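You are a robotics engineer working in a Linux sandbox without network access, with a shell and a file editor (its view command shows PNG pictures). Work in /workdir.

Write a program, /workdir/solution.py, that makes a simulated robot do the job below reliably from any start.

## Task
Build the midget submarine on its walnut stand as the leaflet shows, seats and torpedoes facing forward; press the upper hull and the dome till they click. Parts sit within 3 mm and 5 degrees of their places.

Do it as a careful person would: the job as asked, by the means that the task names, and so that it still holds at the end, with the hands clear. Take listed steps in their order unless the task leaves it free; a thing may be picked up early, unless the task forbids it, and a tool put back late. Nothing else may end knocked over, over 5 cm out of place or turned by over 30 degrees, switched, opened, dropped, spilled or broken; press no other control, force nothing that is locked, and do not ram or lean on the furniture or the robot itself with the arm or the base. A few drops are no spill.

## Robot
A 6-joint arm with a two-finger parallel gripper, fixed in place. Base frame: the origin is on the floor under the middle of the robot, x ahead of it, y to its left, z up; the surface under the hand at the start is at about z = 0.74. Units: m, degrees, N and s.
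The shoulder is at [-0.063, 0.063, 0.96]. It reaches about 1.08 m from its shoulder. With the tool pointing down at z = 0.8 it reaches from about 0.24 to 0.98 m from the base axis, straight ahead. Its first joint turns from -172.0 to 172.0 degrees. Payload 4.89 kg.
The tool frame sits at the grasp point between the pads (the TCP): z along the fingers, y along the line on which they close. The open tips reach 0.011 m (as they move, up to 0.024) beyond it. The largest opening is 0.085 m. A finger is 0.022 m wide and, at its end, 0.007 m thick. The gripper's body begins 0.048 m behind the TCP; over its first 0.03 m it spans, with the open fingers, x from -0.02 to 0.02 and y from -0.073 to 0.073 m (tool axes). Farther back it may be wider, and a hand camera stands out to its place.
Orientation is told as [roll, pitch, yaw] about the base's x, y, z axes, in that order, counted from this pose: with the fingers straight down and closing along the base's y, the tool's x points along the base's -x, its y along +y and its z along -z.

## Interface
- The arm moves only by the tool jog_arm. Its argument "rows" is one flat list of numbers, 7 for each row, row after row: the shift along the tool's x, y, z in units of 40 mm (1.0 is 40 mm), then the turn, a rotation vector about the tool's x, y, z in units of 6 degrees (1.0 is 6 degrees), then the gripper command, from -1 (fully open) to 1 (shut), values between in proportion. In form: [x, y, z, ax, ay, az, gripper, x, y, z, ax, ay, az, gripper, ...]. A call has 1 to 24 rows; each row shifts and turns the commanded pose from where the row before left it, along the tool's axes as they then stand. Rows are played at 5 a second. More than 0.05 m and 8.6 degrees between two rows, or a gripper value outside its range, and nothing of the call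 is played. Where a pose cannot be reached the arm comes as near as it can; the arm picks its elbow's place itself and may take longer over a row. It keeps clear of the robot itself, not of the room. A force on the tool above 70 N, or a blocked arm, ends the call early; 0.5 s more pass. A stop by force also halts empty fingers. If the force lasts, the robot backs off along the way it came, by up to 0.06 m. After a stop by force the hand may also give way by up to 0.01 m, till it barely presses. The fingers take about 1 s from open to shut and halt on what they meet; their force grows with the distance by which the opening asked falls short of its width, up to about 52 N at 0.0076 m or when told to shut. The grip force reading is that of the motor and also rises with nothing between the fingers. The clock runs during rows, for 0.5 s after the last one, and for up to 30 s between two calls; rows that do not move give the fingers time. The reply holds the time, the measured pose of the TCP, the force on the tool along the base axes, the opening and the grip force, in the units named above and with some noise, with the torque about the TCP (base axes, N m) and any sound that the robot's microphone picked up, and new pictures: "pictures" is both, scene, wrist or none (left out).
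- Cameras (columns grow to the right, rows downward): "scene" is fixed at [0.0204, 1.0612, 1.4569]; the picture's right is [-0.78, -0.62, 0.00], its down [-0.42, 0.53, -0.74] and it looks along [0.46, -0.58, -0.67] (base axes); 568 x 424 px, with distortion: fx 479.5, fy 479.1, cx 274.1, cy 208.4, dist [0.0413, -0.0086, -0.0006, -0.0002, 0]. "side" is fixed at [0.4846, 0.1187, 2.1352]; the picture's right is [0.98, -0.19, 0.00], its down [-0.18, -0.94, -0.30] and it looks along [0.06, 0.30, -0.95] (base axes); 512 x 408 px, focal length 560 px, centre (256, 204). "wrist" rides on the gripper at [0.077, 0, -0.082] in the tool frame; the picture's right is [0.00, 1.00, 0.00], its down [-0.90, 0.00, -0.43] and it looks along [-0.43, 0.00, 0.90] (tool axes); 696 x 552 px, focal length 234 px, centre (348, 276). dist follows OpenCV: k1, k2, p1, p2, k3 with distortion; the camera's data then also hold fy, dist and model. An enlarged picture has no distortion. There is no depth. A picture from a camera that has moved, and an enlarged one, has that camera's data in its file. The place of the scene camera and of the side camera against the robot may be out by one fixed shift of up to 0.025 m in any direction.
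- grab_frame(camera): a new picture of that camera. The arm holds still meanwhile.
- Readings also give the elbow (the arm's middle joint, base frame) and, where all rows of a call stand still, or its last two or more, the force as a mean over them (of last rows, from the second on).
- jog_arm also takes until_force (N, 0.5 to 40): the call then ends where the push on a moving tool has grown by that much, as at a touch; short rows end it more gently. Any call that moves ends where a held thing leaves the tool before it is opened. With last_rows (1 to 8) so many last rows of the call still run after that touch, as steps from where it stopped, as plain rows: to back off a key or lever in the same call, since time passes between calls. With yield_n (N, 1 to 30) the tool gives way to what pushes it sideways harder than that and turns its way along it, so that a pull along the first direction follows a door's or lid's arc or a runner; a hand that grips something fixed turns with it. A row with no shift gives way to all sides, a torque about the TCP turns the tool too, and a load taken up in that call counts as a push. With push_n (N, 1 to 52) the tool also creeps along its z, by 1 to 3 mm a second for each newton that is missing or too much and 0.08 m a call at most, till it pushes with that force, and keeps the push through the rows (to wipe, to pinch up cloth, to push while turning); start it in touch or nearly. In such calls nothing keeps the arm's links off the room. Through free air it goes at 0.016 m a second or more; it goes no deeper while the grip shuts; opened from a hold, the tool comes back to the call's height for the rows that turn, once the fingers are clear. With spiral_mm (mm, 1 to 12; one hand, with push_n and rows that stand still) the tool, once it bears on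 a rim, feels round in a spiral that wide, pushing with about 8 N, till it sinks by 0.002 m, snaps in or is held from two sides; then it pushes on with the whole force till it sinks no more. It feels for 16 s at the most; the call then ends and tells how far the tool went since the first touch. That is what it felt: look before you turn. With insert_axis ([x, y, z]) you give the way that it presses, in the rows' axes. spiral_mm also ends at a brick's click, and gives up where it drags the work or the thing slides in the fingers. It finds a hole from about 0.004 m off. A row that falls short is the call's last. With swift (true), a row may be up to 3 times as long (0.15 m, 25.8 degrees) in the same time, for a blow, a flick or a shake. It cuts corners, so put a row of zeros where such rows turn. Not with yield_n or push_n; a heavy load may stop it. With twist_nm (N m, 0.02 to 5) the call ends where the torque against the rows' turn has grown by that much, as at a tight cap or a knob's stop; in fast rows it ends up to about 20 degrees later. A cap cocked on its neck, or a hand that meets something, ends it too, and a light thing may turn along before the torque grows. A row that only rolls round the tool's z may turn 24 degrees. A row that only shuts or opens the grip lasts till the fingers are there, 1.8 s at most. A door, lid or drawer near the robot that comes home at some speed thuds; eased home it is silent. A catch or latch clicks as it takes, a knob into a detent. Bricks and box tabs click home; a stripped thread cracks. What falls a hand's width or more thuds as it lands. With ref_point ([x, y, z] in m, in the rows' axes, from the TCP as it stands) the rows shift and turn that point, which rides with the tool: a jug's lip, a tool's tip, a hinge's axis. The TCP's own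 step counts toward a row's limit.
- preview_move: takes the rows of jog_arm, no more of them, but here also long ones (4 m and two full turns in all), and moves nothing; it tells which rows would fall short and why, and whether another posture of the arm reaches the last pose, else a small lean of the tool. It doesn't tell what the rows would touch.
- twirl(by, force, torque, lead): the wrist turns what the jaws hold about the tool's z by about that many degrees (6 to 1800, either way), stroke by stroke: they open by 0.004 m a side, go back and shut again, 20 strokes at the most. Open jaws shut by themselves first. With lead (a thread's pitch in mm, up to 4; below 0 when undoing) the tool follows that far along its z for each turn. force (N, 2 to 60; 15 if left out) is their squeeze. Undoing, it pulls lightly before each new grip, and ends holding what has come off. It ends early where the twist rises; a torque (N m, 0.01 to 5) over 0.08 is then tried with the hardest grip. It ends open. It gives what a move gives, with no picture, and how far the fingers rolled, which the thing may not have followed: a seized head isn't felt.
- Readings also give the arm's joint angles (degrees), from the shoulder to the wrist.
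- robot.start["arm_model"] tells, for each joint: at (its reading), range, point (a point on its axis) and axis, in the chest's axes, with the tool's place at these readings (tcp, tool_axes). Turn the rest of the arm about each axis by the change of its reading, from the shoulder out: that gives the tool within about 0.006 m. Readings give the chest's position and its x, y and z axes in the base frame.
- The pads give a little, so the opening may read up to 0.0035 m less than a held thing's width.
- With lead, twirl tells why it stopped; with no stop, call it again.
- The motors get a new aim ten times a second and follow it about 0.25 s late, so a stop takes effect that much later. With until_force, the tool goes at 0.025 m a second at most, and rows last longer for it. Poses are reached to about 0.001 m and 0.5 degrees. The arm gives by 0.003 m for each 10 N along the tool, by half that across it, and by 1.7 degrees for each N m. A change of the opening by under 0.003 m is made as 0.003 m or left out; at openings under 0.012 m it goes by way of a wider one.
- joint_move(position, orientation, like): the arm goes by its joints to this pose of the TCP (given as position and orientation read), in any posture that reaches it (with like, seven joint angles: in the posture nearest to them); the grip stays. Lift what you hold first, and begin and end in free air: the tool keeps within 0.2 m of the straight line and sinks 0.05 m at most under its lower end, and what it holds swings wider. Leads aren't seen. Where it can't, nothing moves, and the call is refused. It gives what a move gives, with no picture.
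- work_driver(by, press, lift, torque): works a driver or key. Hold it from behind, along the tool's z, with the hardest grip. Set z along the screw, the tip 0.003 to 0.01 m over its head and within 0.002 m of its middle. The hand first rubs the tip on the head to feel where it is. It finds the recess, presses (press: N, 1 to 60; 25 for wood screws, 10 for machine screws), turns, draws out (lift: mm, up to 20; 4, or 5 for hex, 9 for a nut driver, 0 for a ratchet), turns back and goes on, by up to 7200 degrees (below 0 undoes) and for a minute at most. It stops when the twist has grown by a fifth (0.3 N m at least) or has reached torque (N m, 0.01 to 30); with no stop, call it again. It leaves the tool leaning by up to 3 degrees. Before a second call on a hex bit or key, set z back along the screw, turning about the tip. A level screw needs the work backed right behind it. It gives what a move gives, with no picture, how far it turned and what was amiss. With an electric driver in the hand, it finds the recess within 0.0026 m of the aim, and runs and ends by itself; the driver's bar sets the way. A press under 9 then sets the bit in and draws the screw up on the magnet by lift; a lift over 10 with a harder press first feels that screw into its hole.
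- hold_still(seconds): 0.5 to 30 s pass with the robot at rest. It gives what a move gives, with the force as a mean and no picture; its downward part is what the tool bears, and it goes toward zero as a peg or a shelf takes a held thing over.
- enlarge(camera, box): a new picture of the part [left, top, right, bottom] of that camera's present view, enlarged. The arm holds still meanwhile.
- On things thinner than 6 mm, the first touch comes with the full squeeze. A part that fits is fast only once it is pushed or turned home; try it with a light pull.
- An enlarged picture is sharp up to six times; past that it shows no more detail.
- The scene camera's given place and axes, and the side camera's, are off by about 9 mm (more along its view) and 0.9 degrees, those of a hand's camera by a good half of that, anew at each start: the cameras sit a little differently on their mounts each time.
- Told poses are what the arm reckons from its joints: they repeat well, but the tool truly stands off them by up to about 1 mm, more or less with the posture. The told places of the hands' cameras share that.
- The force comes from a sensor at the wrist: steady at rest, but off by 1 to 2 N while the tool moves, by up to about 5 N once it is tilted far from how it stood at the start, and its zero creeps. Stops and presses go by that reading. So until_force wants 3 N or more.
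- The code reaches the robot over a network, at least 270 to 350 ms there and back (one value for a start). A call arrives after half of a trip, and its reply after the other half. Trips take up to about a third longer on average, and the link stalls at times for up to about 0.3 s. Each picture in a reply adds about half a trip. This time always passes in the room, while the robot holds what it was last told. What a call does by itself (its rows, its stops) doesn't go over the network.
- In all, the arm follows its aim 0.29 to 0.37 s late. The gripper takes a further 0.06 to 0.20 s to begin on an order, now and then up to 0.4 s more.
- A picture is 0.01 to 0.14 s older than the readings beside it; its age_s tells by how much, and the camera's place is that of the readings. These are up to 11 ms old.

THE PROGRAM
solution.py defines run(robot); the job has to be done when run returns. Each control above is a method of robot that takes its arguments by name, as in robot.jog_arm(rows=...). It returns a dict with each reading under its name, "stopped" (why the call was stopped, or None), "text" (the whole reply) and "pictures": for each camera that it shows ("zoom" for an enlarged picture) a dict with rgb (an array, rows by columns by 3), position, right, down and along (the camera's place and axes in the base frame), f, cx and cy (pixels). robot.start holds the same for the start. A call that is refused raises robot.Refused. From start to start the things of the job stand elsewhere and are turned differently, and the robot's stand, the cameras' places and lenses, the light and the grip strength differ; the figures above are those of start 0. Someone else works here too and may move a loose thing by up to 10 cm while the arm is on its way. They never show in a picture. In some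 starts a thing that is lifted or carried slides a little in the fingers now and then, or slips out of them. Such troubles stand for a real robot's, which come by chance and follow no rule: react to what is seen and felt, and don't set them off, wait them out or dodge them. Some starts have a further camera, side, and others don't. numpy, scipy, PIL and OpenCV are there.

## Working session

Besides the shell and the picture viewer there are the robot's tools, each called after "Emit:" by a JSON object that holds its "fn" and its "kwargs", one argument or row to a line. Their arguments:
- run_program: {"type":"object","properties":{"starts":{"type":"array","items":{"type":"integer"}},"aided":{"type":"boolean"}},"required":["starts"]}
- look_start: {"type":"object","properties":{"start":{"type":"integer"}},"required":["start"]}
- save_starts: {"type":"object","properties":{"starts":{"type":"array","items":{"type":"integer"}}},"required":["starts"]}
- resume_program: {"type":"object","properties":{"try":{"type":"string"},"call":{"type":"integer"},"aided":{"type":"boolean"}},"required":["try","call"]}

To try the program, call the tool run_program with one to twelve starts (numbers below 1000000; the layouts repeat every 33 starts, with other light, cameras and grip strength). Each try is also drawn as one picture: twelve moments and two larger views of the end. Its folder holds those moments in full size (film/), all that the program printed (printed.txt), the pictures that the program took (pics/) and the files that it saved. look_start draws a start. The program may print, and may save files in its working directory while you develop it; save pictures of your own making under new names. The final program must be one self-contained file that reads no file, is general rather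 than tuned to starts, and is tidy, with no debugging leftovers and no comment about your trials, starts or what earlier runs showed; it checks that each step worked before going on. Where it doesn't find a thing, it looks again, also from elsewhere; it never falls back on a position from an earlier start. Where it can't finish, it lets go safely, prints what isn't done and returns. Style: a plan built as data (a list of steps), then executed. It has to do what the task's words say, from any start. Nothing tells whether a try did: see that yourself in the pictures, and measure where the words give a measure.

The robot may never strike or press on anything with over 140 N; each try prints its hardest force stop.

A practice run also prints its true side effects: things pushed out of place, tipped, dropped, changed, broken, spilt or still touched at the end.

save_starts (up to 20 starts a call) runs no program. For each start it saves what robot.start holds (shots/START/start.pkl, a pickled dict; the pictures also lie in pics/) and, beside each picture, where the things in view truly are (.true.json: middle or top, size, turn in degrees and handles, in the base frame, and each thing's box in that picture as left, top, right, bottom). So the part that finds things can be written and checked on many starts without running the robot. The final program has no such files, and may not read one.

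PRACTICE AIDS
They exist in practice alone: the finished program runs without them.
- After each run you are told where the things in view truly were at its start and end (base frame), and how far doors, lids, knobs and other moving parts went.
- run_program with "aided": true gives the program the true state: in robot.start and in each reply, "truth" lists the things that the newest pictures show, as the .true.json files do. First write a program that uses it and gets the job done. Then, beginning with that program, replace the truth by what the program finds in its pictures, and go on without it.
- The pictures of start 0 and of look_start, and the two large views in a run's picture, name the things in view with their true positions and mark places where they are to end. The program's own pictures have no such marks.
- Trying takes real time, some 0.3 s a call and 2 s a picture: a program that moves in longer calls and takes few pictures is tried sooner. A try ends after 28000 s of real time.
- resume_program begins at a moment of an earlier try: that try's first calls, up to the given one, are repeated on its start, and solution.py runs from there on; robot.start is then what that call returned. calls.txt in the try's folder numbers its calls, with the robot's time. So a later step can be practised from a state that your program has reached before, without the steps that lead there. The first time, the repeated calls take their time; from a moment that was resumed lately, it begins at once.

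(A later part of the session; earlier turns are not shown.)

```bash
cd /workdir; cat src/55_search.py src/58_ground.py src/60_plan.py
```

```text
# ---------------------------------------------------------------- searching for things

COLOUR_STEPS = (np.sinh(np.linspace(-2.4, 2.4, 57)) / 5, np.sinh(np.linspace(-2.7, 2.1, 57)) / 5,
                np.linspace(-1.6, 1.1, 22))
SIGHTS = unit([(np.sqrt(1 - z * z) * np.cos(2.4 * k), np.sqrt(1 - z * z) * np.sin(2.4 * k), z)
               for k, z in enumerate(np.linspace(-0.99, 0.99, 90))])
QUARTER_TURNS = Rotation.create_group("O").as_matrix()
CODES = int(np.prod([len(steps) for steps in COLOUR_STEPS]))
UNSEEN = 2 * CODES
CELL = 3  # pixels along a cell of the maps of known things


@lru_cache(maxsize=None)
def evidence_table():
    """For each paint and colour code, from -1 to 1, how much the colour speaks for the paint.

    A second run of codes stands for colours that a known thing accounts for; they speak for nothing else.
    """
    red, blue, light = (v.ravel() for v in np.meshgrid(*COLOUR_STEPS, indexing="ij"))
    likely = []
    for shade, lit in np.array(list(PAINTS.values())):
        level, *hue, red_spread, blue_spread = (np.interp(light, (shade[0], lit[0]), ends) for ends in zip(shade, lit))
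        off = ((light - level) / 0.12) ** 2 + ((red - hue[0]) / red_spread) ** 2 + ((blue - hue[1]) / blue_spread) ** 2
        likely.append((1 + off / 6) ** -4.5 / (red_spread * blue_spread * (lit[0] - shade[0] + 0.3)))
    likely = np.array(likely)
    usual = 0.5 * likely[0] + 0.2 * likely[1] + 0.3 * likely.mean(0) + 0.05
    table = np.tanh(0.5 * np.log(likely / usual)).astype(np.float32)
    return np.c_[table, np.minimum(table, 0), 0 * table[:, 0]]


@lru_cache(maxsize=None)
def paints_of_codes():
    """For each colour code, a bit for each paint that may look like it."""
    return (1 << np.arange(len(PAINTS))) @ (evidence_table() > -0.9)


def silhouette(view, shape, pose):
    mask = np.zeros(view.rgb.shape[:2], np.uint8)
    for solid in shape.solids:
        points = carry(pose, solid.points)
        points = points[(points - view.eye) @ view.pose[:3, 2] > 12]
        if len(points):
            cv2.fillConvexPoly(mask, cv2.convexHull(np.round(view.project(points)).astype(np.int32)), 1)
    return mask


class Evidence:
    """The colour codes of a view, with the depth and the paints of the known things in it."""

    def __init__(self, view, known=()):
        self.view = view
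        codes = np.ravel_multi_index([np.searchsorted((steps[1:] + steps[:-1]) / 2, channel) for steps, channel
                                      in zip(COLOUR_STEPS, cv2.split(view.colours))], [len(s) for s in COLOUR_STEPS])
        self.codes = codes.astype(np.int32)
        self.depths = np.full(codes[::CELL, ::CELL].shape, np.inf, np.float32)
        self.paints = np.zeros(self.depths.shape, np.int32)
        for screen in view.screens:
            self.cover(*screen)
        for thing in known:
            self.explain(thing)

    def explain(self, thing):
        """Takes a thing as known. A small one may show any of its paints anywhere."""
        view, shape = self.view, thing.kind.shape
        if not view.shows(view.project(thing.points), -100).any():
            return
        cells = np.argwhere(silhouette(view, shape, thing.pose)[::CELL, ::CELL])
        depth, paint, _ = shape.cast(carry(inverse(thing.pose), view.eye), view.rays(CELL * cells[:, ::-1]) @ thing.pose[:3, :3])
        nearer = depth < self.depths[tuple(cells.T)]
        cells, own = tuple(cells[nearer].T), sum({1 << solid.paint for solid in shape.solids})
        self.depths[cells], self.paints[cells] = depth[nearer], own if thing.kind.small else 1 << paint[nearer]
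        around = np.bitwise_or.reduce([np.roll(self.paints, step, (0, 1)) for step in itertools.product((-1, 0, 1), repeat=2)])
        y, x = np.nonzero(around.repeat(CELL, 0).repeat(CELL, 1)[:view.size[1], :view.size[0]] * (self.codes != UNSEEN))
        plain = self.codes[y, x] % CODES
        self.codes[y, x] = plain + CODES * (paints_of_codes()[plain] & around[y // CELL, x // CELL] > 0)

    def without(self, things):
        other = copy.deepcopy(self, {id(self.view): self.view}) if things else self
        for thing in things:
            other.explain(thing)
        return other

    def cover(self, shape, pose):
        self.codes[silhouette(self.view, shape, pose) > 0] = UNSEEN

    def at(self, points):
        """The codes at which points show."""
        pixels = self.view.project(points)
        x, y = np.moveaxis(np.clip(pixels + 0.5, 0, self.view.size - 1).astype(int), -1, 0)
        rays = points - self.view.eye
        in_front = np.einsum("...i,...i", rays, rays) < (self.depths[y // CELL, x // CELL] + 4) ** 2
        return np.where(in_front & self.view.shows(pixels, 0), self.codes[y, x], UNSEEN)


def ground_level(mat, points):
    """The height of the mat or of the table under each point."""
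    on_mat = (np.abs(carry(inverse(mat), points)[..., :2]) < MAT[:2]).all(-1)
    return mat[2, 3] - MAT[2] * ~on_mat


class Kind:
    """A sort of thing: its shape, how it looks and rests, the turns that leave it the same, and whether it can tip."""

    def __init__(self, name, solids, grips=(), twins=(), axle=None, tips=True):
        self.name, self.solids, self.axle, self.grips, self.tips = name, solids, axle, grips, tips
        self.twins = [np.eye(4), *twins]

    @cached_property
    def shape(self):
        return Shape(self.solids())

    @property
    def small(self):
        return self.shape.radius < 60

    @cached_property
    def outermost(self):
        return self.shape.corners[np.unique((SIGHTS @ self.shape.corners.T).argmax(1))]

    @cached_property
    def fine_skin(self):
        return self.shape.skin(2.5)

    @cached_property
    def coarse_skin(self):
        return self.shape.skin(8.0)

    @cached_property
    def balance(self):
        """The centre of the shape's volume."""
        points = np.stack(np.meshgrid(*np.linspace(self.shape.low, self.shape.high, 22)[1:-1].T), -1).reshape(-1, 3)
        return points[self.shape.clearance(points, 1.0) < 0].mean(0)

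    @cached_property
    def footings(self):
        """The directions in which it can rest on a plane, and by how many degrees it may tilt on each."""
        hull = Solid(self.shape.corners, "mat")
        found = []
        for k, normal in enumerate(hull.normals):
            ends = hull.points[hull.edges[(hull.edges[:, 2:] == k).any(1), :2]] - self.balance
            height = ends[0, 0] @ normal
            outward = unit(np.cross(ends[:, 1] - ends[:, 0], normal))
            outward *= np.sign(np.sum(outward * (ends[:, 0] - ends.mean((0, 1))), 1))[:, None]
            found.append((normal, np.degrees(np.arctan2(np.sum(outward * ends[:, 0], 1).min(), height))))
        return [(normal, margin) for normal, margin in found if margin > 0]

    @cached_property
    def looks(self):
        """From each sight: points on the visible surface about the middle, their paints, and the area."""
        shape, found = self.shape, []
        for sight in SIGHTS:
            axes = swing(Z, sight)[:3, :3]
            eye = shape.middle + sight * (200 + 2 * shape.radius)
            flat = (shape.corners - shape.middle) @ axes[:, :2]
            hull = cv2.convexHull(flat.astype(np.float32))
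            pitch = np.sqrt(cv2.contourArea(hull) / 400)
            grid = np.meshgrid(*[np.arange(low - pitch / 2, high + pitch, pitch) for low, high in zip(flat.min(0), flat.max(0))])
            grid = np.stack(grid, -1).reshape(-1, 2) @ axes[:, :2].T
            rays = unit(shape.middle + grid + RANDOM.uniform(-0.3, 0.3, grid.shape) * pitch - eye)
            depth, paint, _ = shape.cast(eye, rays)
            hits = np.flatnonzero(paint >= 0)
            chosen = np.resize(RANDOM.permutation(hits), 300)
            found.append((eye + rays[chosen] * depth[chosen, None] - shape.middle, paint[chosen], len(hits) * pitch ** 2))
        return [np.array(column) for column in zip(*found)]

    def nearest_twin(self, pose, like):
        """The pose that looks the same as this one and is turned the least from another."""
        poses = [pose @ twin for twin in self.twins]
        if self.axle is not None:
            for k, twin in enumerate(poses):
                R = twin[:3, :3].T @ like[:3, :3]
                sine = self.axle @ (R - R.T)[(2, 0, 1), (1, 2, 0)]
                poses[k] = twin @ turn(self.axle, np.degrees(np.arctan2(sine, np.trace(R) - self.axle @ R @ self.axle)))
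        return min(poses, key=lambda twin: apart(twin, like)[1])

    def same(self, A, B, distance, degrees):
        A, middle = self.nearest_twin(A, B), shift(self.shape.middle)
        return bool(np.all(np.less(apart(A @ middle, B @ middle), (distance, degrees))))


def colour_scores(kind, turns, middles, evidence, count):
    """For many poses: the area whose colours speak for the kind, and the whole area seen."""
    points, paints, areas = kind.looks
    table, totals = evidence_table(), np.zeros((3, len(turns)))
    for item in evidence:
        view = item.view
        reach = kind.shape.radius * view.f / np.linalg.norm(middles - view.eye, axis=1)
        rows = np.flatnonzero(view.shows(view.project(middles), -reach[:, None] / 2))
        if len(rows):
            sight = (((view.eye - middles[rows])[:, None] @ turns[rows])[:, 0] @ SIGHTS.T).argmax(1)
            codes = item.at(points[sight, :count] @ turns[rows].transpose(0, 2, 1) + middles[rows, None])
            seen = (codes != UNSEEN).mean(1)
            totals[:, rows] += table[paints[sight, :count], codes].mean(1) * areas[sight], seen * areas[sight], seen
    return totals[:2] / np.maximum(totals[2], min(len(evidence), 2.5))


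def climb(kind, turns, middles, evidence, bench, schedule):
    """Improves poses by trial: the schedule gives the size of the steps and how many poses go on.

    A pose is marked down where it floats or cuts into a known thing.
    """
    def rate(turns, middles, count):
        corners = (kind.outermost - kind.shape.middle) @ turns.transpose(0, 2, 1) + middles[:, None]
        lift = Z * np.maximum(ground_level(bench.mat, corners) - corners[..., 2], 0).max(1, keepdims=True)
        middles += lift
        gaps = bench.clearance(corners + lift[:, None], 6, *bench.fixtures).min(1)
        area, whole = colour_scores(kind, turns, middles, evidence, count)
        return area - whole * np.maximum(0.02 * gaps, 0.05 * (-1.5 - gaps)).clip(0)

    scores = rate(turns, middles, 50)
    for step, keep in schedule:
        order = np.argsort(-scores)[:20 * keep]
        rivals = cdist(middles[order], middles[order]) < 0.8 * kind.shape.radius
        order = order[np.tril(rivals, -1).sum(1) < 0.6 * keep][:keep]
        tries = 1 + 900 // keep
        size = RANDOM.normal(size=(len(order), tries, 6)) * RANDOM.uniform(0.2, 1, (len(order), tries, 1)) * step
        size[:, 0] = 0
        size[:, ::1 + kind.tips, (2, 3, 4)] = 0
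        size[..., 2] *= 0.6
        twists = Rotation.from_rotvec(size[..., 3:].reshape(-1, 3) * 1.5 / kind.shape.radius).as_matrix()
        turns = twists @ np.repeat(turns[order], tries, 0)
        middles = (middles[order, None] + size[..., :3]).reshape(-1, 3)
        scores = rate(turns, middles, int(np.clip(200 / step, 50, 300)))
        best = np.arange(len(order)) * tries + scores.reshape(-1, tries).argmax(1)
        turns, middles, scores = turns[best], middles[best], scores[best]
    poses = []
    for k in np.argsort(-scores):
        pose = frame(turns[k], middles[k]) @ shift(-kind.shape.middle)
        if not any(kind.same(pose, other, 0.3 * kind.shape.radius, 25) for other in poses):
            poses.append(pose)
    return poses


def scatter(kind, evidence, bench, centre, extent, count):
    """Random poses where the kind's colours show, within the extent about a centre on the mat.

    They rest on the ground; if the extent has a height, they may also lie on the known things.
    """
    mat, pitch, heaped = bench.mat, 4.0, len(extent) > 2
    spans = [np.arange(middle - half, middle + half, pitch) for middle, half in zip(centre, extent)]
    cells = carry(mat, np.stack(np.meshgrid(*spans, np.arange(0, extent[2], 7.0) if heaped else [0]), -1).reshape(-1, 3))
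    cells[:, 2] += ground_level(mat, cells) - mat[2, 3] + min(12, np.ptp(kind.outermost[:, 2]) * 0.7)
    if heaped:
        cells = cells[np.abs(bench.clearance(cells, 20) - 9) < 9]
    paints, shares = np.unique(kind.looks[1], return_counts=True)
    likeness = np.maximum(evidence_table()[paints[shares > 0.12 * shares.sum()]].max(0), 0)
    codes = np.array([item.at(cells) for item in evidence])
    chance = (likeness[codes].sum(0) / np.maximum((codes != UNSEEN).sum(0), 2 + heaped)) ** 3 + 1e-9
    spots = cells[RANDOM.choice(len(cells), count, p=chance / chance.sum())]
    turns = Rotation.from_rotvec(np.outer(RANDOM.uniform(0, 2 * np.pi, count), Z)).as_matrix()
    if kind.tips:
        downs, margins = map(np.array, zip(*kind.footings))
        rests = np.array([swing(down, -Z)[:3, :3] for down in (*downs, -Z)])
        weights, askew = np.r_[margins / margins.sum(), 0.6], count // (2 if heaped else 6)
        turns = turns @ rests[RANDOM.choice(len(rests), count, p=weights / weights.sum())]
        turns[:askew] = Rotation.random(askew, RANDOM).as_matrix()
    inside = kind.looks[0].reshape(-1, 3)
    middles = spots - 0.8 * (turns @ inside[RANDOM.integers(len(inside), size=count), :, None])[..., 0]
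    if not heaped:
        corners = (kind.outermost - kind.shape.middle) @ turns.transpose(0, 2, 1) + middles[:, None]
        middles[:, 2] -= (corners[..., 2] - ground_level(mat, corners)).min(1)
    return turns, middles


Find = namedtuple("Find", "pose worth support match")


def best_views(kind, pose, evidence, count):
    """The evidence that shows the most of a thing."""
    def gain(item):
        seen = item.at(carry(pose, kind.outermost)) != UNSEEN
        return seen.mean() ** 2 * item.view.f / np.linalg.norm(carry(pose, kind.shape.middle) - item.view.eye)

    return sorted((item for item in evidence if gain(item) > 0), key=gain, reverse=True)[:count]


def judge(kind, guess, evidence, bench, reaches=(3, 2, 1.2, 0.7)):
    """Fits a guess to the edges and rates it by edges and colours."""
    evidence = best_views(kind, guess, evidence, 4 if kind.small else 6)
    if len(evidence) < 2:
        return Find(guess, -1.0, 0.0, -1.0)
    pose, support, length = fit(kind.shape, guess, [item.view for item in evidence], bench.blockers(), reaches)
    area, whole = colour_scores(kind, pose[None, :3, :3], carry(pose, [kind.shape.middle]), evidence, 300)[:, 0]
    match = area / max(whole, 1.0)
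    return Find(pose, (support - 0.35) * np.sqrt(length / (8 * kind.shape.radius)) + 0.5 * match, support, match)


def search(kind, evidence, bench, centre=(0, 20), extent=(520, 280)):
    """The best pose for a thing of this kind in a region of the mat's plane."""
    scale = np.clip(kind.shape.radius / 20, 1, 3)
    schedule = [(6 * scale, 120), (4 * scale, 80), (3 * scale, 60), (2 * scale, 40), (2, 30), (1.5, 24), (1, 20)]
    guesses = climb(kind, *scatter(kind, evidence, bench, centre, extent, 4000), evidence, bench, schedule)
    best = max((judge(kind, guess, evidence, bench) for guess in guesses[:6]), key=lambda find: find.worth)
    return disambiguate(kind, best, evidence, bench)


def disambiguate(kind, best, evidence, bench, thorough=False):
    """Tries the other ways round in which a thing would fill about the same room."""
    size, middle = kind.shape.high - kind.shape.low, kind.shape.middle
    poses = []
    for R in QUARTER_TURNS:
        pose = best.pose @ about(kind.balance, frame(R))
        alike = np.abs(np.log(np.abs(R) @ size / size)).max() < 0.4 and (kind.tips or R[2, 2] > 0.5)
        if alike and not any(kind.same(pose, other, 99, 10) for other in poses):
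            poses.append(pose)
    evidence = best_views(kind, best.pose, evidence, 6)
    scale = np.clip(kind.shape.radius / 40, 1, 3)
    turns, middles = np.array([p[:3, :3] for p in poses]), np.array([carry(p, middle) for p in poses])
    guesses = climb(kind, turns, middles, evidence, bench, [(step * scale, 30) for step in (3, 2, 1.5, 1, 0.7)])
    guesses = guesses[:5] + (poses if thorough or not kind.small else [])
    return max([best] + [judge(kind, guess, evidence, bench) for guess in guesses], key=lambda find: find.worth)


# ---------------------------------------------------------------- what else is on the table

def raised_points(views, mat):
    """Features that two views agree on and that stand above the table, off the mat."""
    sift, matcher, features = cv2.SIFT_create(500), cv2.BFMatcher(), []
    for view in views:
        keys, marks = sift.detectAndCompute(view.rgb, 1 - silhouette(view, *view.screens[0]))
        if len(keys) > 10:
            features.append((view.eye, view.rays(np.array([key.pt for key in keys])), marks))
    found = [np.zeros((0, 3))]
    for (a, rays_a, marks_a), (b, rays_b, marks_b) in itertools.combinations(features, 2):
        if 100 < np.linalg.norm(a - b) < 320:
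            pairs = [(m.queryIdx, m.trainIdx) for m, rival in matcher.knnMatch(marks_a, marks_b, 2)
                     if m.distance < 0.8 * rival.distance]
            i, j = np.array(pairs, int).reshape(-1, 2).T
            normal = np.cross(rays_a[i], rays_b[j])
            depth = np.sum(np.cross(b - a, rays_b[j]) * normal, 1) / (np.sum(normal ** 2, 1) + 1e-9)
            found.append((a + rays_a[i] * depth[:, None])[(np.abs(unit(normal) @ (b - a)) < 2) & (depth > 50)])
    points = carry(inverse(mat), np.concatenate(found))
    beyond = (np.abs(points[:, :2]) - MAT[:2]).max(1)
    return points[(beyond > 0) & (beyond < 300) & (points[:, 2] > 0) & (points[:, 2] < 250)]


def find_leaflet(views, mat):
    """The wedge under the leaning leaflet, in the mat's frame; None if there is no such card."""
    points, best = raised_points(views, mat), []
    for _ in range(300 if len(points) > 30 else 0):
        a, b, c = points[RANDOM.choice(len(points), 3, replace=False)]
        normal = unit(np.cross(b - a, c - a))
        if 0.2 < abs(normal[2]) < 0.95:
            best = max(best, points[np.abs((points - a) @ normal) < 2.5], key=len)
    if len(best) < 30:
        return None
    normal = np.linalg.svd(best - best.mean(0), full_matrices=False)[2][2]
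    normal *= np.sign(normal[2])
    side = unit(np.cross(Z, normal))
    slope = np.cross(normal, side)
    foot = best.mean(0) - slope * (best[:, 2].mean() + MAT[2]) / slope[2]
    ends = np.percentile((best - foot) @ side, (0.5, 99.5)) + (-35, 35)
    card = np.array([foot + side * end + slope * rise for end in ends for rise in (0, 340)])
    return Shape([Solid(np.r_[card, card * (1, 1, 0) - Z * (MAT[2] + 1)], "table")])


def paint_votes(evidence, points, paint):
    """In how many views each point has the colour of a paint."""
    return sum(evidence_table()[PAINT_INDEX[paint]][item.at(points)] > 0 for item in evidence)


def mat_cells(mat, pitch):
    return carry(mat, np.stack(np.meshgrid(*[np.arange(pitch / 2 - half, half, pitch) for half in MAT[:2]], [0]), -1)[:, :, 0])


def find_rests(evidence, mat):
    """The wooden rests on the mat, each as a block over its foot."""
    def wooden(points):
        wood = paint_votes(evidence, points, "wood")
        return (wood >= 2) & (wood > 3 * paint_votes(evidence, points, "mat"))

    cells = mat_cells(mat, 2.0)
    feet = cv2.morphologyEx(wooden(cells + Z).astype(np.uint8), cv2.MORPH_OPEN, np.ones((2, 2)))
    count, labels = cv2.connectedComponents(cv2.dilate(feet, np.ones((5, 5))))
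    rests = []
    for foot in (cells[(labels == k) & (feet > 0)] for k in range(1, count)):
        if len(foot) >= 8:
            height = 5 + 3 * sum(wooden(foot + Z * level).mean() > 0.25 for level in (5, 8, 11))
            rests.append(Shape([Solid((foot[:, None] + box(1, 1, (0, height))).reshape(-1, 3), "wood")]))
    return rests


# ---------------------------------------------------------------- the plan

Grip = namedtuple("Grip", "axis width patch cost")


def grip(axis, x, y, z, cost=0.0):
    """A grip across a box: the pads close along the axis, on the box's two faces."""
    corners = box(x, y, z)
    patch = np.stack(np.meshgrid(*np.linspace(corners.min(0), corners.max(0), 11).T), -1).reshape(-1, 3)
    return Grip(axis, np.ptp(corners @ axis), patch - np.outer((patch - patch.mean(0)) @ axis, axis), cost)


def half_turn(axis, through=(0, 0, 0)):
    return about(through, turn(axis, 180))


STAND = Kind("stand", stand, tips=False)
NAMEPLATE = Kind("nameplate", nameplate,
                 [grip(Y, 10, 2.04, (3, 22.5)), grip(X, 35, 1.5, (2.5, 22.5), 3), grip(Z, 10, 1, (0, 23.4), 3)],
                 [half_turn(Z)])
LOWER_HULL = Kind("lower hull", lower_hull, [grip(Y, (2, 22), 24, (-12, -3))])
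UPPER_HULL = Kind("upper hull", upper_hull, [grip(Y, (-3, 17), 5, (27, 32.5)), grip(Y, (0, 20), 24, (3, 6), 3)])
MOTOR = Kind("motor", motor,
             [grip(X, 10.55, 6, (14, 25)), grip(Y, 7, 10.55, (18.55, 18.55), 0.5), grip(X, 11.6, 12, (1, 13)),
              grip(Y, 11, 12.6, (1, 13)), grip(Z, 8, 0, (0, 29.1), 1)], [half_turn(Z)])
ENGINE = Kind("engine", engine,
              [grip(Y, 12, 12.6, (1, 22)), grip(X, 17.6, 12, (1, 22), 0.2), grip(Z, 12, 5, (0, 27.4), 1)], [half_turn(Z)])
BATTERY = Kind("battery", battery,
               [grip(Y, 13, 12.6, (1, 24)), grip(X, 13.6, 12, (1, 24), 0.2), grip(Z, 13, 12, (0, 24.5), 1)], [half_turn(Z)])
SEAT = Kind("seat", seat,
            [grip(Y, (-9.5, 8.5), 10.55, (16, 21)), grip(Y, 10, 12.6, (1, 15.5)), grip(X, 10.55, 12, (1, 15.5), 0.2)])
BULKHEAD = Kind("bulkhead", bulkhead,
                [grip(Y, 2, 19.5, (13, 18)), grip(X, 2.15, 12, (2, 28), 1), grip(Z, 1.5, 5, (0, 31.85), 2)], [half_turn(Z)])
FIN = Kind("tail fin", fin,
           [grip(Y, 12, 6.45, (1, 10.5)), grip(X, 14, 6, (1, 10.5), 0.5), grip(Y, (-13, 1), 1.86, (13, 27), 1.5),
            grip(Z, (-13, -4), 1.5, (0, 33.7), 3)])
CASING = Kind("bow casing", casing,
              [grip(Y, (-15, 7), 8.93, (1, 12)), grip(Z, (-15, 7), 8, (0, 12.6), 0.5), grip(X, 30.85, 1.9, (1, 12), 1)])
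TOWER = Kind("conning tower", tower,
             [grip(Y, (-8, 16), 15, (1, 31)), grip(Z, 5, 5, (0, 38), 2), grip(X, (-40.4, 42), 3, (1, 31), 2)])
MAST = Kind("air mast", mast, [grip(Y, 0, 8, (36.3, 39.7)), grip(Y, 0, 4.92, (15, 33))], axle=Z)
PERISCOPE = Kind("periscope", periscope, [grip(Y, 0, 5.48, (16, 34))], axle=Z)
DOME = Kind("dome", dome, [grip(Y, 0, 10.9, (1, 9))], axle=Z)
PROPELLER = Kind("propeller", propeller, [grip(Y, 5.5, 14.9, 0), grip(X, 6, 9, 9, 1)], [half_turn(Z)], axle=X)
TORPEDO = Kind("torpedo", torpedo, [grip(Y, (-3, 17), 9.08, 0)], axle=X)

# The order in which things are looked for: the large and the plainly coloured first.
INVENTORY = (STAND, LOWER_HULL, UPPER_HULL, TORPEDO, TORPEDO, TOWER, BATTERY, BATTERY, MOTOR, ENGINE, SEAT, SEAT,
             NAMEPLATE, PROPELLER, BULKHEAD, BULKHEAD, CASING, FIN, DOME, MAST, PERISCOPE)

# A part goes to its place in the carrier's frame, along a way, for the last so many millimetres in a guide.
# Some have to be rocked home about a point, and some are pressed at a point till they click. Those in the
# cradles are only laid in, since a push so far off the keel would heel the boat over.
Step = namedtuple("Step", "label kind carrier place depth way rock click push", defaults=(-Z, None, None, True))
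PLAN = [
    Step("nameplate", NAMEPLATE, STAND, (0, -13.05, 19.3), 6.4),
    Step("lower hull", LOWER_HULL, STAND, (0, 40, 71.2), 8.6, rock=(10, 0, -25.5)),
    Step("motor", MOTOR, LOWER_HULL, (-71, 0, POCKET_FLOOR), 12),
    Step("engine", ENGINE, LOWER_HULL, (-38, 0, POCKET_FLOOR), 12),
    Step("aft battery", BATTERY, LOWER_HULL, (63, 0, POCKET_FLOOR), 12),
    Step("fore battery", BATTERY, LOWER_HULL, (94, 0, POCKET_FLOOR), 12),
    Step("aft seat", SEAT, LOWER_HULL, (2, 0, POCKET_FLOOR), 12),
    Step("fore seat", SEAT, LOWER_HULL, (27, 0, POCKET_FLOOR), 12),
    Step("aft bulkhead", BULKHEAD, LOWER_HULL, (-14.5, 0, POCKET_FLOOR), 12),
    Step("fore bulkhead", BULKHEAD, LOWER_HULL, (43.5, 0, POCKET_FLOOR), 12),
    Step("upper hull", UPPER_HULL, LOWER_HULL, (0, 0, 0), 20, click=(12, 0, 33.8)),
    Step("tail fin", FIN, UPPER_HULL, (-135, 0, 18), 7),
    Step("bow casing", CASING, UPPER_HULL, (92.9, 0, 26.8), 7),
    Step("conning tower", TOWER, UPPER_HULL, (12, 0, 26.8), 7),
    Step("air mast", MAST, TOWER, (-28, 0, 17.95), 13.9),
    Step("periscope", PERISCOPE, TOWER, (28, 0, 17.95), 13.9),
    Step("dome", DOME, TOWER, (0, 0, 31.85), 6.2, click=(0, 0, 20.85)),
    Step("propeller", PROPELLER, LOWER_HULL, (-171, 0, -2.1), 15, way=X),
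    Step("port torpedo", TORPEDO, LOWER_HULL, (10, CRADLE_Y, -15.3), 10, push=False),
    Step("starboard torpedo", TORPEDO, LOWER_HULL, (10, -CRADLE_Y, -15.3), 10, push=False),
]
```

```bash
cd /workdir; cat src/65_world.py src/70_holds.py src/75_pilot.py
```

```text
# ---------------------------------------------------------------- the bench as it is known

class Thing:
    """A thing on the bench; the parts that are mounted on it move along with it."""

    def __init__(self, kind, pose, worth=0.0):
        self.kind, self.pose, self.worth = kind, pose, worth
        self.riders, self.carrier = [], None

    @property
    def root(self):
        return self.carrier.root if self.carrier else self

    @property
    def family(self):
        return [self] + [thing for rider in self.riders for thing in rider.family]

    @property
    def whole(self):
        """The thing and all that is mounted on it, as one kind of thing."""
        parts = [(thing.kind.shape, inverse(self.pose) @ thing.pose) for thing in self.family]
        return Kind(self.kind.name, lambda: [solid.moved(pose) for shape, pose in parts for solid in shape.solids],
                    tips=self.kind.tips)

    @property
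    def points(self):
        return carry(self.pose, self.kind.outermost)

    @property
    def middle(self):
        return carry(self.pose, self.kind.shape.middle)

    def bears(self, place):
        """Whether a part is mounted at this place of its frame."""
        return any(apart(rider.pose, self.pose @ shift(place))[0] < 6 for rider in self.riders)

    def move(self, pose):
        pose = frame(spin(spin_vector(pose)), pose[:3, 3])
        for rider in self.riders:
            rider.move(pose @ inverse(self.pose) @ rider.pose)
        self.pose = pose


class Bench:
    """The mat, the things, and the rests and the leaflet that are to be left alone."""

    def __init__(self, mat):
        self.mat, self.things, self.fixtures, self.leaflet = mat, [], [], None
        self.add_fixture(Shape([Solid(box(*MAT[:2], (-MAT[2], 0)), "mat")]), mat)

    def add_fixture(self, shape, pose):
        self.fixtures.append(Thing(Kind("fixture", lambda: shape.solids), pose))

    def rest_at(self, point):
        return next((rest for rest in self.fixtures[1:] if rest.kind.shape.clearance(carry(inverse(rest.pose), [point]))[0] < 3), None)

    def one(self, kind):
        return next((thing for thing in self.things if thing.kind is kind), None)

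    def missing(self):
        """The kinds of the things that are not on record, once for each."""
        return [kind for k, kind in enumerate(INVENTORY)
                if sum(thing.kind is kind for thing in self.things) < INVENTORY[:k + 1].count(kind)]

    def without(self, *things):
        bench = copy.copy(self)
        bench.things = [thing for thing in self.things if thing not in things]
        return bench

    def others(self, *left_out):
        return [thing for thing in self.things + self.fixtures[1:] if thing not in left_out]

    def blockers(self, *left_out):
        return [(thing.kind.shape, thing.pose) for thing in self.others(*left_out)]

    def top(self):
        return max(thing.points[:, 2].max() for thing in self.things)

    def small_parts(self, level):
        """Points on the small things, above a level."""
        points = np.concatenate([carry(thing.pose, thing.kind.coarse_skin) for thing in self.things
                                 if thing.kind.shape.radius < 45] + [np.zeros((0, 3))])
        return points[points[:, 2] > level]

    def obstacles(self, centre, *left_out):
        """Points on everything round a centre, close together where it is near."""
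        rim = self.fixtures[0].kind.shape.lines[:2]
        points = [carry(self.mat, np.linspace(*rim, 300).reshape(-1, 3))]
        for thing in self.others(*left_out):
            near = thing.kind.shape.clearance(carry(inverse(thing.pose), [centre]), 70)[0] < 70
            fine = carry(thing.pose, thing.kind.fine_skin if near else np.zeros((0, 3)))
            points += [fine[np.linalg.norm(fine - centre, axis=1) < 70], carry(thing.pose, thing.kind.coarse_skin)]
        points = np.concatenate(points)
        distance = np.linalg.norm(points - centre, axis=1)
        return points[(distance < 330) & (points[:, 2] > centre[2] - 60 + 0.3 * distance)]

    def clearance(self, points, limit, *left_out):
        """How far each point is from the nearest thing or from the ground, up to the limit."""
        flat = points.reshape(-1, 3)
        gaps = np.minimum(flat[:, 2] - ground_level(self.mat, flat), limit)
        for thing in self.others(*left_out):
            corners = thing.points
            rows = np.flatnonzero(flat[:, 2] < corners[:, 2].max() + limit)
            rows = rows[((flat[rows] > corners.min(0) - limit) & (flat[rows] < corners.max(0) + limit)).all(1)]
            gaps[rows] = np.minimum(gaps[rows], thing.kind.shape.clearance(carry(inverse(thing.pose), flat[rows]), limit))
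        return gaps.reshape(points.shape[:-1])


# ---------------------------------------------------------------- choosing how to hold a part

FRONT_CELL, FRONT_CORNER = 0.5, np.array([-70.0, 0.0])
LEAST_BITE = 1.8
CORNER = 9.3  # how far off their middle the pads take a part that only their corners can get at
REGRASP_COST = 5.0


@lru_cache(maxsize=None)
def hand_front(opening, margin):
    """Over the tool's x and |y|: how far along its z the hand reaches, kept clear by a margin."""
    x, y = np.meshgrid(np.arange(380), np.arange(180), indexing="ij")
    cells = (np.stack([x, y], -1) + 0.5) * FRONT_CELL + FRONT_CORNER
    front = np.full(x.shape, -1e4, np.float32)
    for solid in gripper(opening).solids:
        under = ((cells >= solid.low[:2]) & (cells <= solid.high[:2])).all(-1)
        lift = np.where(np.abs(solid.normals[:, 2]) < 1e-6, 1e-6, solid.normals[:, 2])
        levels = -(cells[under] @ solid.normals[:, :2].T + solid.offsets) / lift
        top, bottom = levels[:, lift > 0].min(1), levels[:, lift < 0].max(1)
        front[under] = np.maximum(front[under], np.where(top >= bottom, top, -1e4))
    if not margin:
        return front

    def widened(front, by):
        return cv2.dilate(front, np.ones((2 * round(by / FRONT_CELL) + 1,) * 2)) + 0.7 * by

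    return np.maximum(widened(front, margin), widened(np.where(front < -45, front, -1e4), 4 * margin))


def advance(tools, points, front):
    """How far each tool may go along its z before the hand meets a point."""
    room = np.full(len(tools), 99.0)
    for first in range(0, len(tools) if len(points) else 0, 100):
        some = tools[first:first + 100].astype(np.float32)
        local = (points.astype(np.float32) - some[:, None, :3, 3]) @ some[:, :3, :3]
        i = np.clip((local[..., 0] - FRONT_CORNER[0]) / FRONT_CELL, 0, front.shape[0] - 1).astype(int)
        j = np.minimum(np.abs(local[..., 1]) / FRONT_CELL, front.shape[1] - 1).astype(int)
        room[first:first + 100] = (local[..., 2] - front[i, j]).min(1)
    return room


def along_z(tools, distances):
    tools = tools.copy()
    tools[..., :3, 3] += tools[..., :3, 2] * np.asarray(distances)[..., None]
    return tools


# The tool's frames about a part, with the span by which the TCP may go on from each: from the least
# that still bites to the most that is of use.
Holds = namedtuple("Holds", "frames width least most cost")


@lru_cache(maxsize=None)
def holds_of(kind):
    rows = []
    for axis, width, patch, cost in kind.grips:
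        centre, tip = patch.mean(0), tip_depth(width)
        corner_cost = 0.3 if kind.axle is None else 2.0
        wider = kind.fine_skin[np.abs((kind.fine_skin - centre) @ axis) > width / 2 + 0.7]
        start = frame(np.array([np.cross(axis, np.roll(axis, 1)), axis, np.roll(axis, 1)]).T, centre)
        for degrees, flip, aside in itertools.product(range(0, 360, 15), (0, 180), (0, -CORNER, CORNER)):
            tool = start @ turn(Y, degrees) @ turn(Z, flip) @ shift(aside, 0, 0)
            local = carry(inverse(tool), patch)
            first, last = np.percentile(local[np.abs(local[:, 0]) < 10.5, 2], (10, 100))
            most = min(np.clip(last + 1, first + 7, first + 18) - tip,
                       advance(tool[None], wider, hand_front(round(width), 0))[0] - 0.6,
                       advance(tool[None], kind.fine_skin, hand_front(min(round(width + 2.5), 85), 0))[0] - 0.6)
            if most >= first + LEAST_BITE - tip:
                rows.append((tool, width, first + LEAST_BITE - tip, most, cost + bool(aside) * corner_cost))
    return Holds(*map(np.array, zip(*rows)))


Rating = namedtuple("Rating", "cost depth opening")


def rate_holds(bench, linkage, thing, holds, poses, jaws, way=-Z):
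    """For each pose of a part and each hold: the cost, the depth and the opening of the free hand.

    The part comes or leaves along the way.
    """
    tools = poses[:, None] @ holds.frames
    rating = Rating(*np.full((3, *tools.shape[:2]), np.inf))
    tilt = np.degrees(np.arccos(np.clip(-tools[..., 2, 2], -1, 1)))
    i, h = np.nonzero(tilt < 80)
    tools, tilt = tools[i, h], tilt[i, h]
    deepest = along_z(tools, holds.most[h])
    _, slack, housings = linkage.solve(deepest)
    possible = (linkage.reaches(deepest, 2) & linkage.reaches(along_z(tools, holds.least[h] - jaws.retreat), 2)
                & linkage.reaches(shift(-30 * way) @ deepest, 2))
    possible[possible] = bench.clearance(housings[possible], 80, thing).min(1, initial=80) > 72
    camera_ahead = np.maximum(tools[:, :2, 0] @ way[:2], 0)
    base = holds.cost[h] + (tilt / 32) ** 2 + (tilt / 62) ** 8 + np.exp(-np.maximum(slack, 0) / 8) + 1.5 * camera_ahead
    points = bench.obstacles(carry(poses[0], thing.kind.shape.middle), thing)
    for width in np.unique(holds.width):
        rows = np.flatnonzero(possible & (holds.width[h] == width))
        shut = np.minimum.reduce([advance(shift(-back * way) @ tools[rows], points, hand_front(round(width), 1))
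                                  for back in (0, 10)] + [holds.most[h[rows]]])
        for gap, extra in jaws.gaps if len(rows) else ():
            opening = min(round(width + 2 * gap), FULL_OPENING)
            depth = np.minimum(shut, advance(tools[rows], points, hand_front(opening, 1)))
            corners = np.r_[gripper(opening).corners, gripper(round(width)).corners]
            placed = corners @ tools[rows, :3, :3].transpose(0, 2, 1) + deepest[rows, None, :3, 3]
            above = placed[..., 2] - ground_level(bench.mat, placed) - np.where(corners[:, 2] < -45, 6, 0.7)
            depth = np.minimum(depth, holds.most[h[rows]] - above.min(1) / tools[rows, 2, 2])
            spare = depth - holds.least[h[rows]]
            cost = np.where(spare >= 0, base[rows] + extra + (np.maximum(5 - spare, 0) / 4) ** 2, np.inf)
            better = cost < rating.cost[i[rows], h[rows]]
            for column, values in zip(rating, (cost, depth, np.full(len(rows), opening))):
                column[i[rows[better]], h[rows[better]]] = values[better]
    return rating


# What the free jaws need: a choice of (room on each side of the part, cost), and a run back along the fingers.
Jaws = namedtuple("Jaws", "gaps retreat")
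PICK = Jaws(((5, 0), (2.5, 0.5), (1.3, 2)), 30)
PICK_ANEW = Jaws(PICK.gaps[:2], 30)
RELEASE = Jaws(((3, 0), (1.8, 0.3)), 12)
BERTH = box((-200, 180), (-25, 105), 0)
LEANS = [carry(turn(axis, degrees), -Z) for axis in (X, Y) for degrees in (30, 45, 60, 75, 90)]

# One carry of a part: where it is taken to be, the hold, where it goes, and the openings before and after.
Carry = namedtuple("Carry", "source hold width goal opening release final cost")


def variants(kind, pose, degrees=10):
    """Poses that differ only by a turn about the part's axle, one of them with its y level."""
    if kind.axle is None:
        return [pose]
    R, across = pose[:3, :3], np.cross(kind.axle, Y)
    if abs(R[2] @ kind.axle) < 0.99:
        pose = pose @ turn(kind.axle, np.degrees(np.arctan2(-R[2] @ Y, R[2] @ across)))
    return [pose @ turn(kind.axle, roll) for roll in np.arange(0, 360, degrees)]


def steady_downs(kind):
    return [down for down, margin in sorted(kind.footings, key=lambda footing: -footing[1])[:6] if margin > 14]


def lay_bys(bench, thing, downs):
    """For a few free spots on the mat, the poses in which a part would lie there with these sides down."""
    kind, pitch = thing.kind, 4.0
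    cells = mat_cells(bench.mat, pitch)

    def cell_of(points):
        index = (carry(inverse(bench.mat), points)[..., :2] + MAT[:2]) / pitch
        return tuple(np.clip(index[..., k], 0, cells.shape[1 - k] - 1).astype(int) for k in (1, 0))

    free = np.pad(np.ones(np.subtract(cells.shape[:2], 2), np.uint8), 1)
    taken = [other.points for other in bench.others(thing)]
    for points in taken + [carry(stand.pose, BERTH) for stand in bench.things if stand.kind is STAND]:
        cv2.fillConvexPoly(free, cv2.convexHull(np.int32(cell_of(points)[::-1]).T), 0)
    room = pitch * cv2.distanceTransform(free, cv2.DIST_L2, 5)
    worth = np.minimum(room, 70) - np.abs(np.linalg.norm(cells[..., :2], axis=2) - 700) / 12
    found = []
    for _ in range(3):
        spot = cells[np.unravel_index(worth.argmax(), worth.shape)]
        worth[np.linalg.norm(cells - spot, axis=2) < 110] = -np.inf
        poses = [shift(spot + Z * ((kind.outermost - kind.shape.middle) @ down).max()) @ turn(Z, yaw)
                 @ swing(down, -Z) @ shift(-kind.shape.middle) for down in downs for yaw in range(0, 360, 15)]
        if poses := [pose for pose in poses if room[cell_of(carry(pose, kind.coarse_skin))].min() > 8]:
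            found.append(np.array(poses))
    return found


def plan_carry(bench, linkage, thing, goals, way, whim=0.0):
    """The first carry of the cheapest way to one of the goals.

    Where the hand cannot turn the part far enough in one go, it is laid on the mat and taken anew;
    failing that, it is set down aslant so that it falls over to a better side. The whim adds chance
    to the costs of the holds, so that one that has failed is not chosen again and again.
    """
    def rate(poses, *how):
        return rate_holds(bench, linkage, thing, holds, poses, *how)

    def cheapest(option):
        return (take.cost.min(0) + option[0].min(0)).min()

    kind, holds = thing.kind, holds_of(thing.kind)
    holds = holds._replace(cost=holds.cost + whim * np.sin(holds.frames[:, :3, 1:3].reshape(-1, 6) @ RANDOM.normal(size=6) * 2) ** 2)
    sources = np.array(variants(kind, thing.pose))
    take, put = rate(sources, PICK), rate(goals, RELEASE, way)
    options = [(put.cost, put, goals, True)]
    if cheapest(options[0]) > REGRASP_COST + 1:
        stages = [(rate(poses, PICK_ANEW), poses) for poses in lay_bys(bench, thing, steady_downs(kind))]
        onward = put.cost.min(0)
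        for _ in range(3):
            costs = [rating.cost + REGRASP_COST + (rating.cost + onward).min(1, keepdims=True) for rating, _ in stages]
            onward = np.min([onward] + [cost.min(0) for cost in costs], axis=0)
        options += [(cost, *stage, False) for cost, stage in zip(costs, stages)]
    if min(map(cheapest, options)) == np.inf:
        for poses in lay_bys(bench, thing, LEANS):
            rating = rate(poses, PICK_ANEW)
            options.append((rating.cost + 8 * np.arccos(poses[:, 2, 2:3]), rating, poses, False))
    cost, put, goals, final = min(options, key=cheapest)
    turned = np.arccos(np.clip((np.einsum("aij,bij->ab", sources[:, :3, :3], goals[:, :3, :3]) - 1) / 2, -1, 1))
    facing = (sources[:, None] @ holds.frames)[..., :3, 0] @ bench.mat[:3, 1]
    total = (take.cost + 0.15 * facing)[:, None] + cost + 0.1 * turned[..., None]
    s, g, h = np.unravel_index(total.argmin(), total.shape)
    if total[s, g, h] == np.inf:
        raise Trouble("there is no way to hold it")
    hold = along_z(holds.frames[h], min(take.depth[s, h], put.depth[g, h]))
    return Carry(sources[s], hold, holds.width[h], goals[g], take.opening[s, h], put.opening[g, h], final, total[s, g, h])


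# ---------------------------------------------------------------- moving about the bench

AIR = 22.0
LEAST_CRUISE = 50.0


@lru_cache(maxsize=None)
def hand_skin(opening):
    return gripper(opening).skin(14.0)


class Pilot:
    """Finds ways through the air for the hand and for the load that it holds."""

    def __init__(self, arm, bench):
        self.arm, self.bench = arm, bench

    def opening(self):
        return round(max(self.arm.opening, self.arm.asked) / 2) * 2

    def points(self, poses, opening=None):
        arm, points = self.arm, hand_skin(opening or self.opening())
        if arm.load:
            points = np.r_[points, carry(inverse(arm.hold), arm.load.kind.coarse_skin)]
        return points @ poses[:, :3, :3].transpose(0, 2, 1) + poses[:, None, :3, 3]

    def gaps(self, poses, limit=AIR, opening=None):
        """For each pose of the tool, the least room round the hand, the load and the arm."""
        points, housings = self.points(poses, opening), self.arm.linkage.solve(poses)[2]
        small = (self.bench.small_parts(points[..., 2].min() - limit) - poses[:, None, :3, 3]) @ poses[:, :3, :3]
        pokes = gripper(opening or self.opening()).clearance(small.reshape(-1, 3), limit).reshape(small.shape[:2])
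        return np.min([self.bench.clearance(points, limit).min(1), pokes.min(1, initial=limit),
                       self.bench.clearance(housings, limit + 52).min(1) - 52], axis=0)

    def raised(self, pose, level):
        """The pose lifted till nothing hangs below a level, and drawn in till the arm reaches it."""
        pose = shift(0, 0, max(level - self.points(pose[None])[..., 2].min(), 0)) @ pose
        inward = -unit(pose[:3, 3] * (1, 1, 0))
        options = np.array([shift(inward * distance) @ pose for distance in range(0, 400, 4)])
        return options[self.arm.linkage.reaches(options, 2).argmax()]

    def path_gaps(self, *goals, step=12):
        """The room along a path; there is none where the arm does not reach."""
        poses = np.array([goals[0]] + [pose for A, B in zip(goals, goals[1:]) for pose in self.arm.line(A, B, step)])
        here = np.linalg.norm((poses - self.arm.pose)[:, :3, 3], axis=1) < 20
        return np.where(self.arm.linkage.reaches(poses, 0.5) | here, self.gaps(poses), -99)

    def way_out(self, pose):
        """A pose near this one from which the hand can rise freely: another one only under an overhang."""
        def tightness(out):
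            gaps = self.path_gaps(pose, out, self.raised(out, self.bench.mat[2, 3] + 130), step=7)
            return gaps.min() < room - 1.5, np.sum(np.maximum(8 - gaps, 0) ** 2) + apart(pose, out)[0] / 8

        room = min(self.gaps(pose[None])[0], 8)
        if not tightness(pose)[0]:
            return pose
        sides = [-pose[:3, 2]] + [carry(turn(Z, yaw), X) for yaw in range(0, 360, 45)]
        return min([pose] + [shift(side * distance) @ pose for distance in (20, 45, 80) for side in sides], key=tightness)

    def ascent(self, pose, level):
        """Poses on the way from this one up to a level: straight up, as far as the arm's reach allows."""
        top = self.raised(pose, level)
        if np.allclose(top[:2], pose[:2]):
            return [pose, top]
        return [pose] + [self.raised(pose, height) for height in np.linspace(level - (top - pose)[2, 3], level, 6)[1:]]

    def travel(self, goal):
        """Goes up, across and down again, no higher than need be."""
        start, paths = self.arm.pose, []
        leave, enter = self.way_out(start), self.way_out(goal)
        room = np.minimum(self.gaps(np.array([start, goal])), 8) - 3
        for level in self.bench.mat[2, 3] + np.arange(LEAST_CRUISE, 420, 25):
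            up, down = self.ascent(leave, level), self.ascent(enter, level)[::-1]
            margin = self.path_gaps(up[-1], down[0]).min() - AIR + 1
            if margin > -10:
                margin = min(margin / 3, self.path_gaps(start, *up).min() - room[0], self.path_gaps(*down, goal).min() - room[1])
            paths.append((margin, up + down))
            if margin >= 0:
                break
        margin, path = max(paths, key=lambda path: path[0])
        if margin < -3:
            raise Trouble("there is no clear way there")
        self.arm.move(*path, goal)

    def open_hand(self):
        """Opens the empty hand wide, after raising it to where there is room for that."""
        arm = self.arm
        if not arm.load and arm.asked < FULL_OPENING:
            poses = np.array([self.raised(arm.pose, self.bench.mat[2, 3] + height) for height in range(0, 300, 20)])
            room = np.min([self.gaps(poses, 15, opening) for opening in (50, 84)], axis=0)
            if apart(pose := poses[room.argmax()], arm.pose)[0] > 1:
                self.travel(pose)
            arm.asked = FULL_OPENING
```

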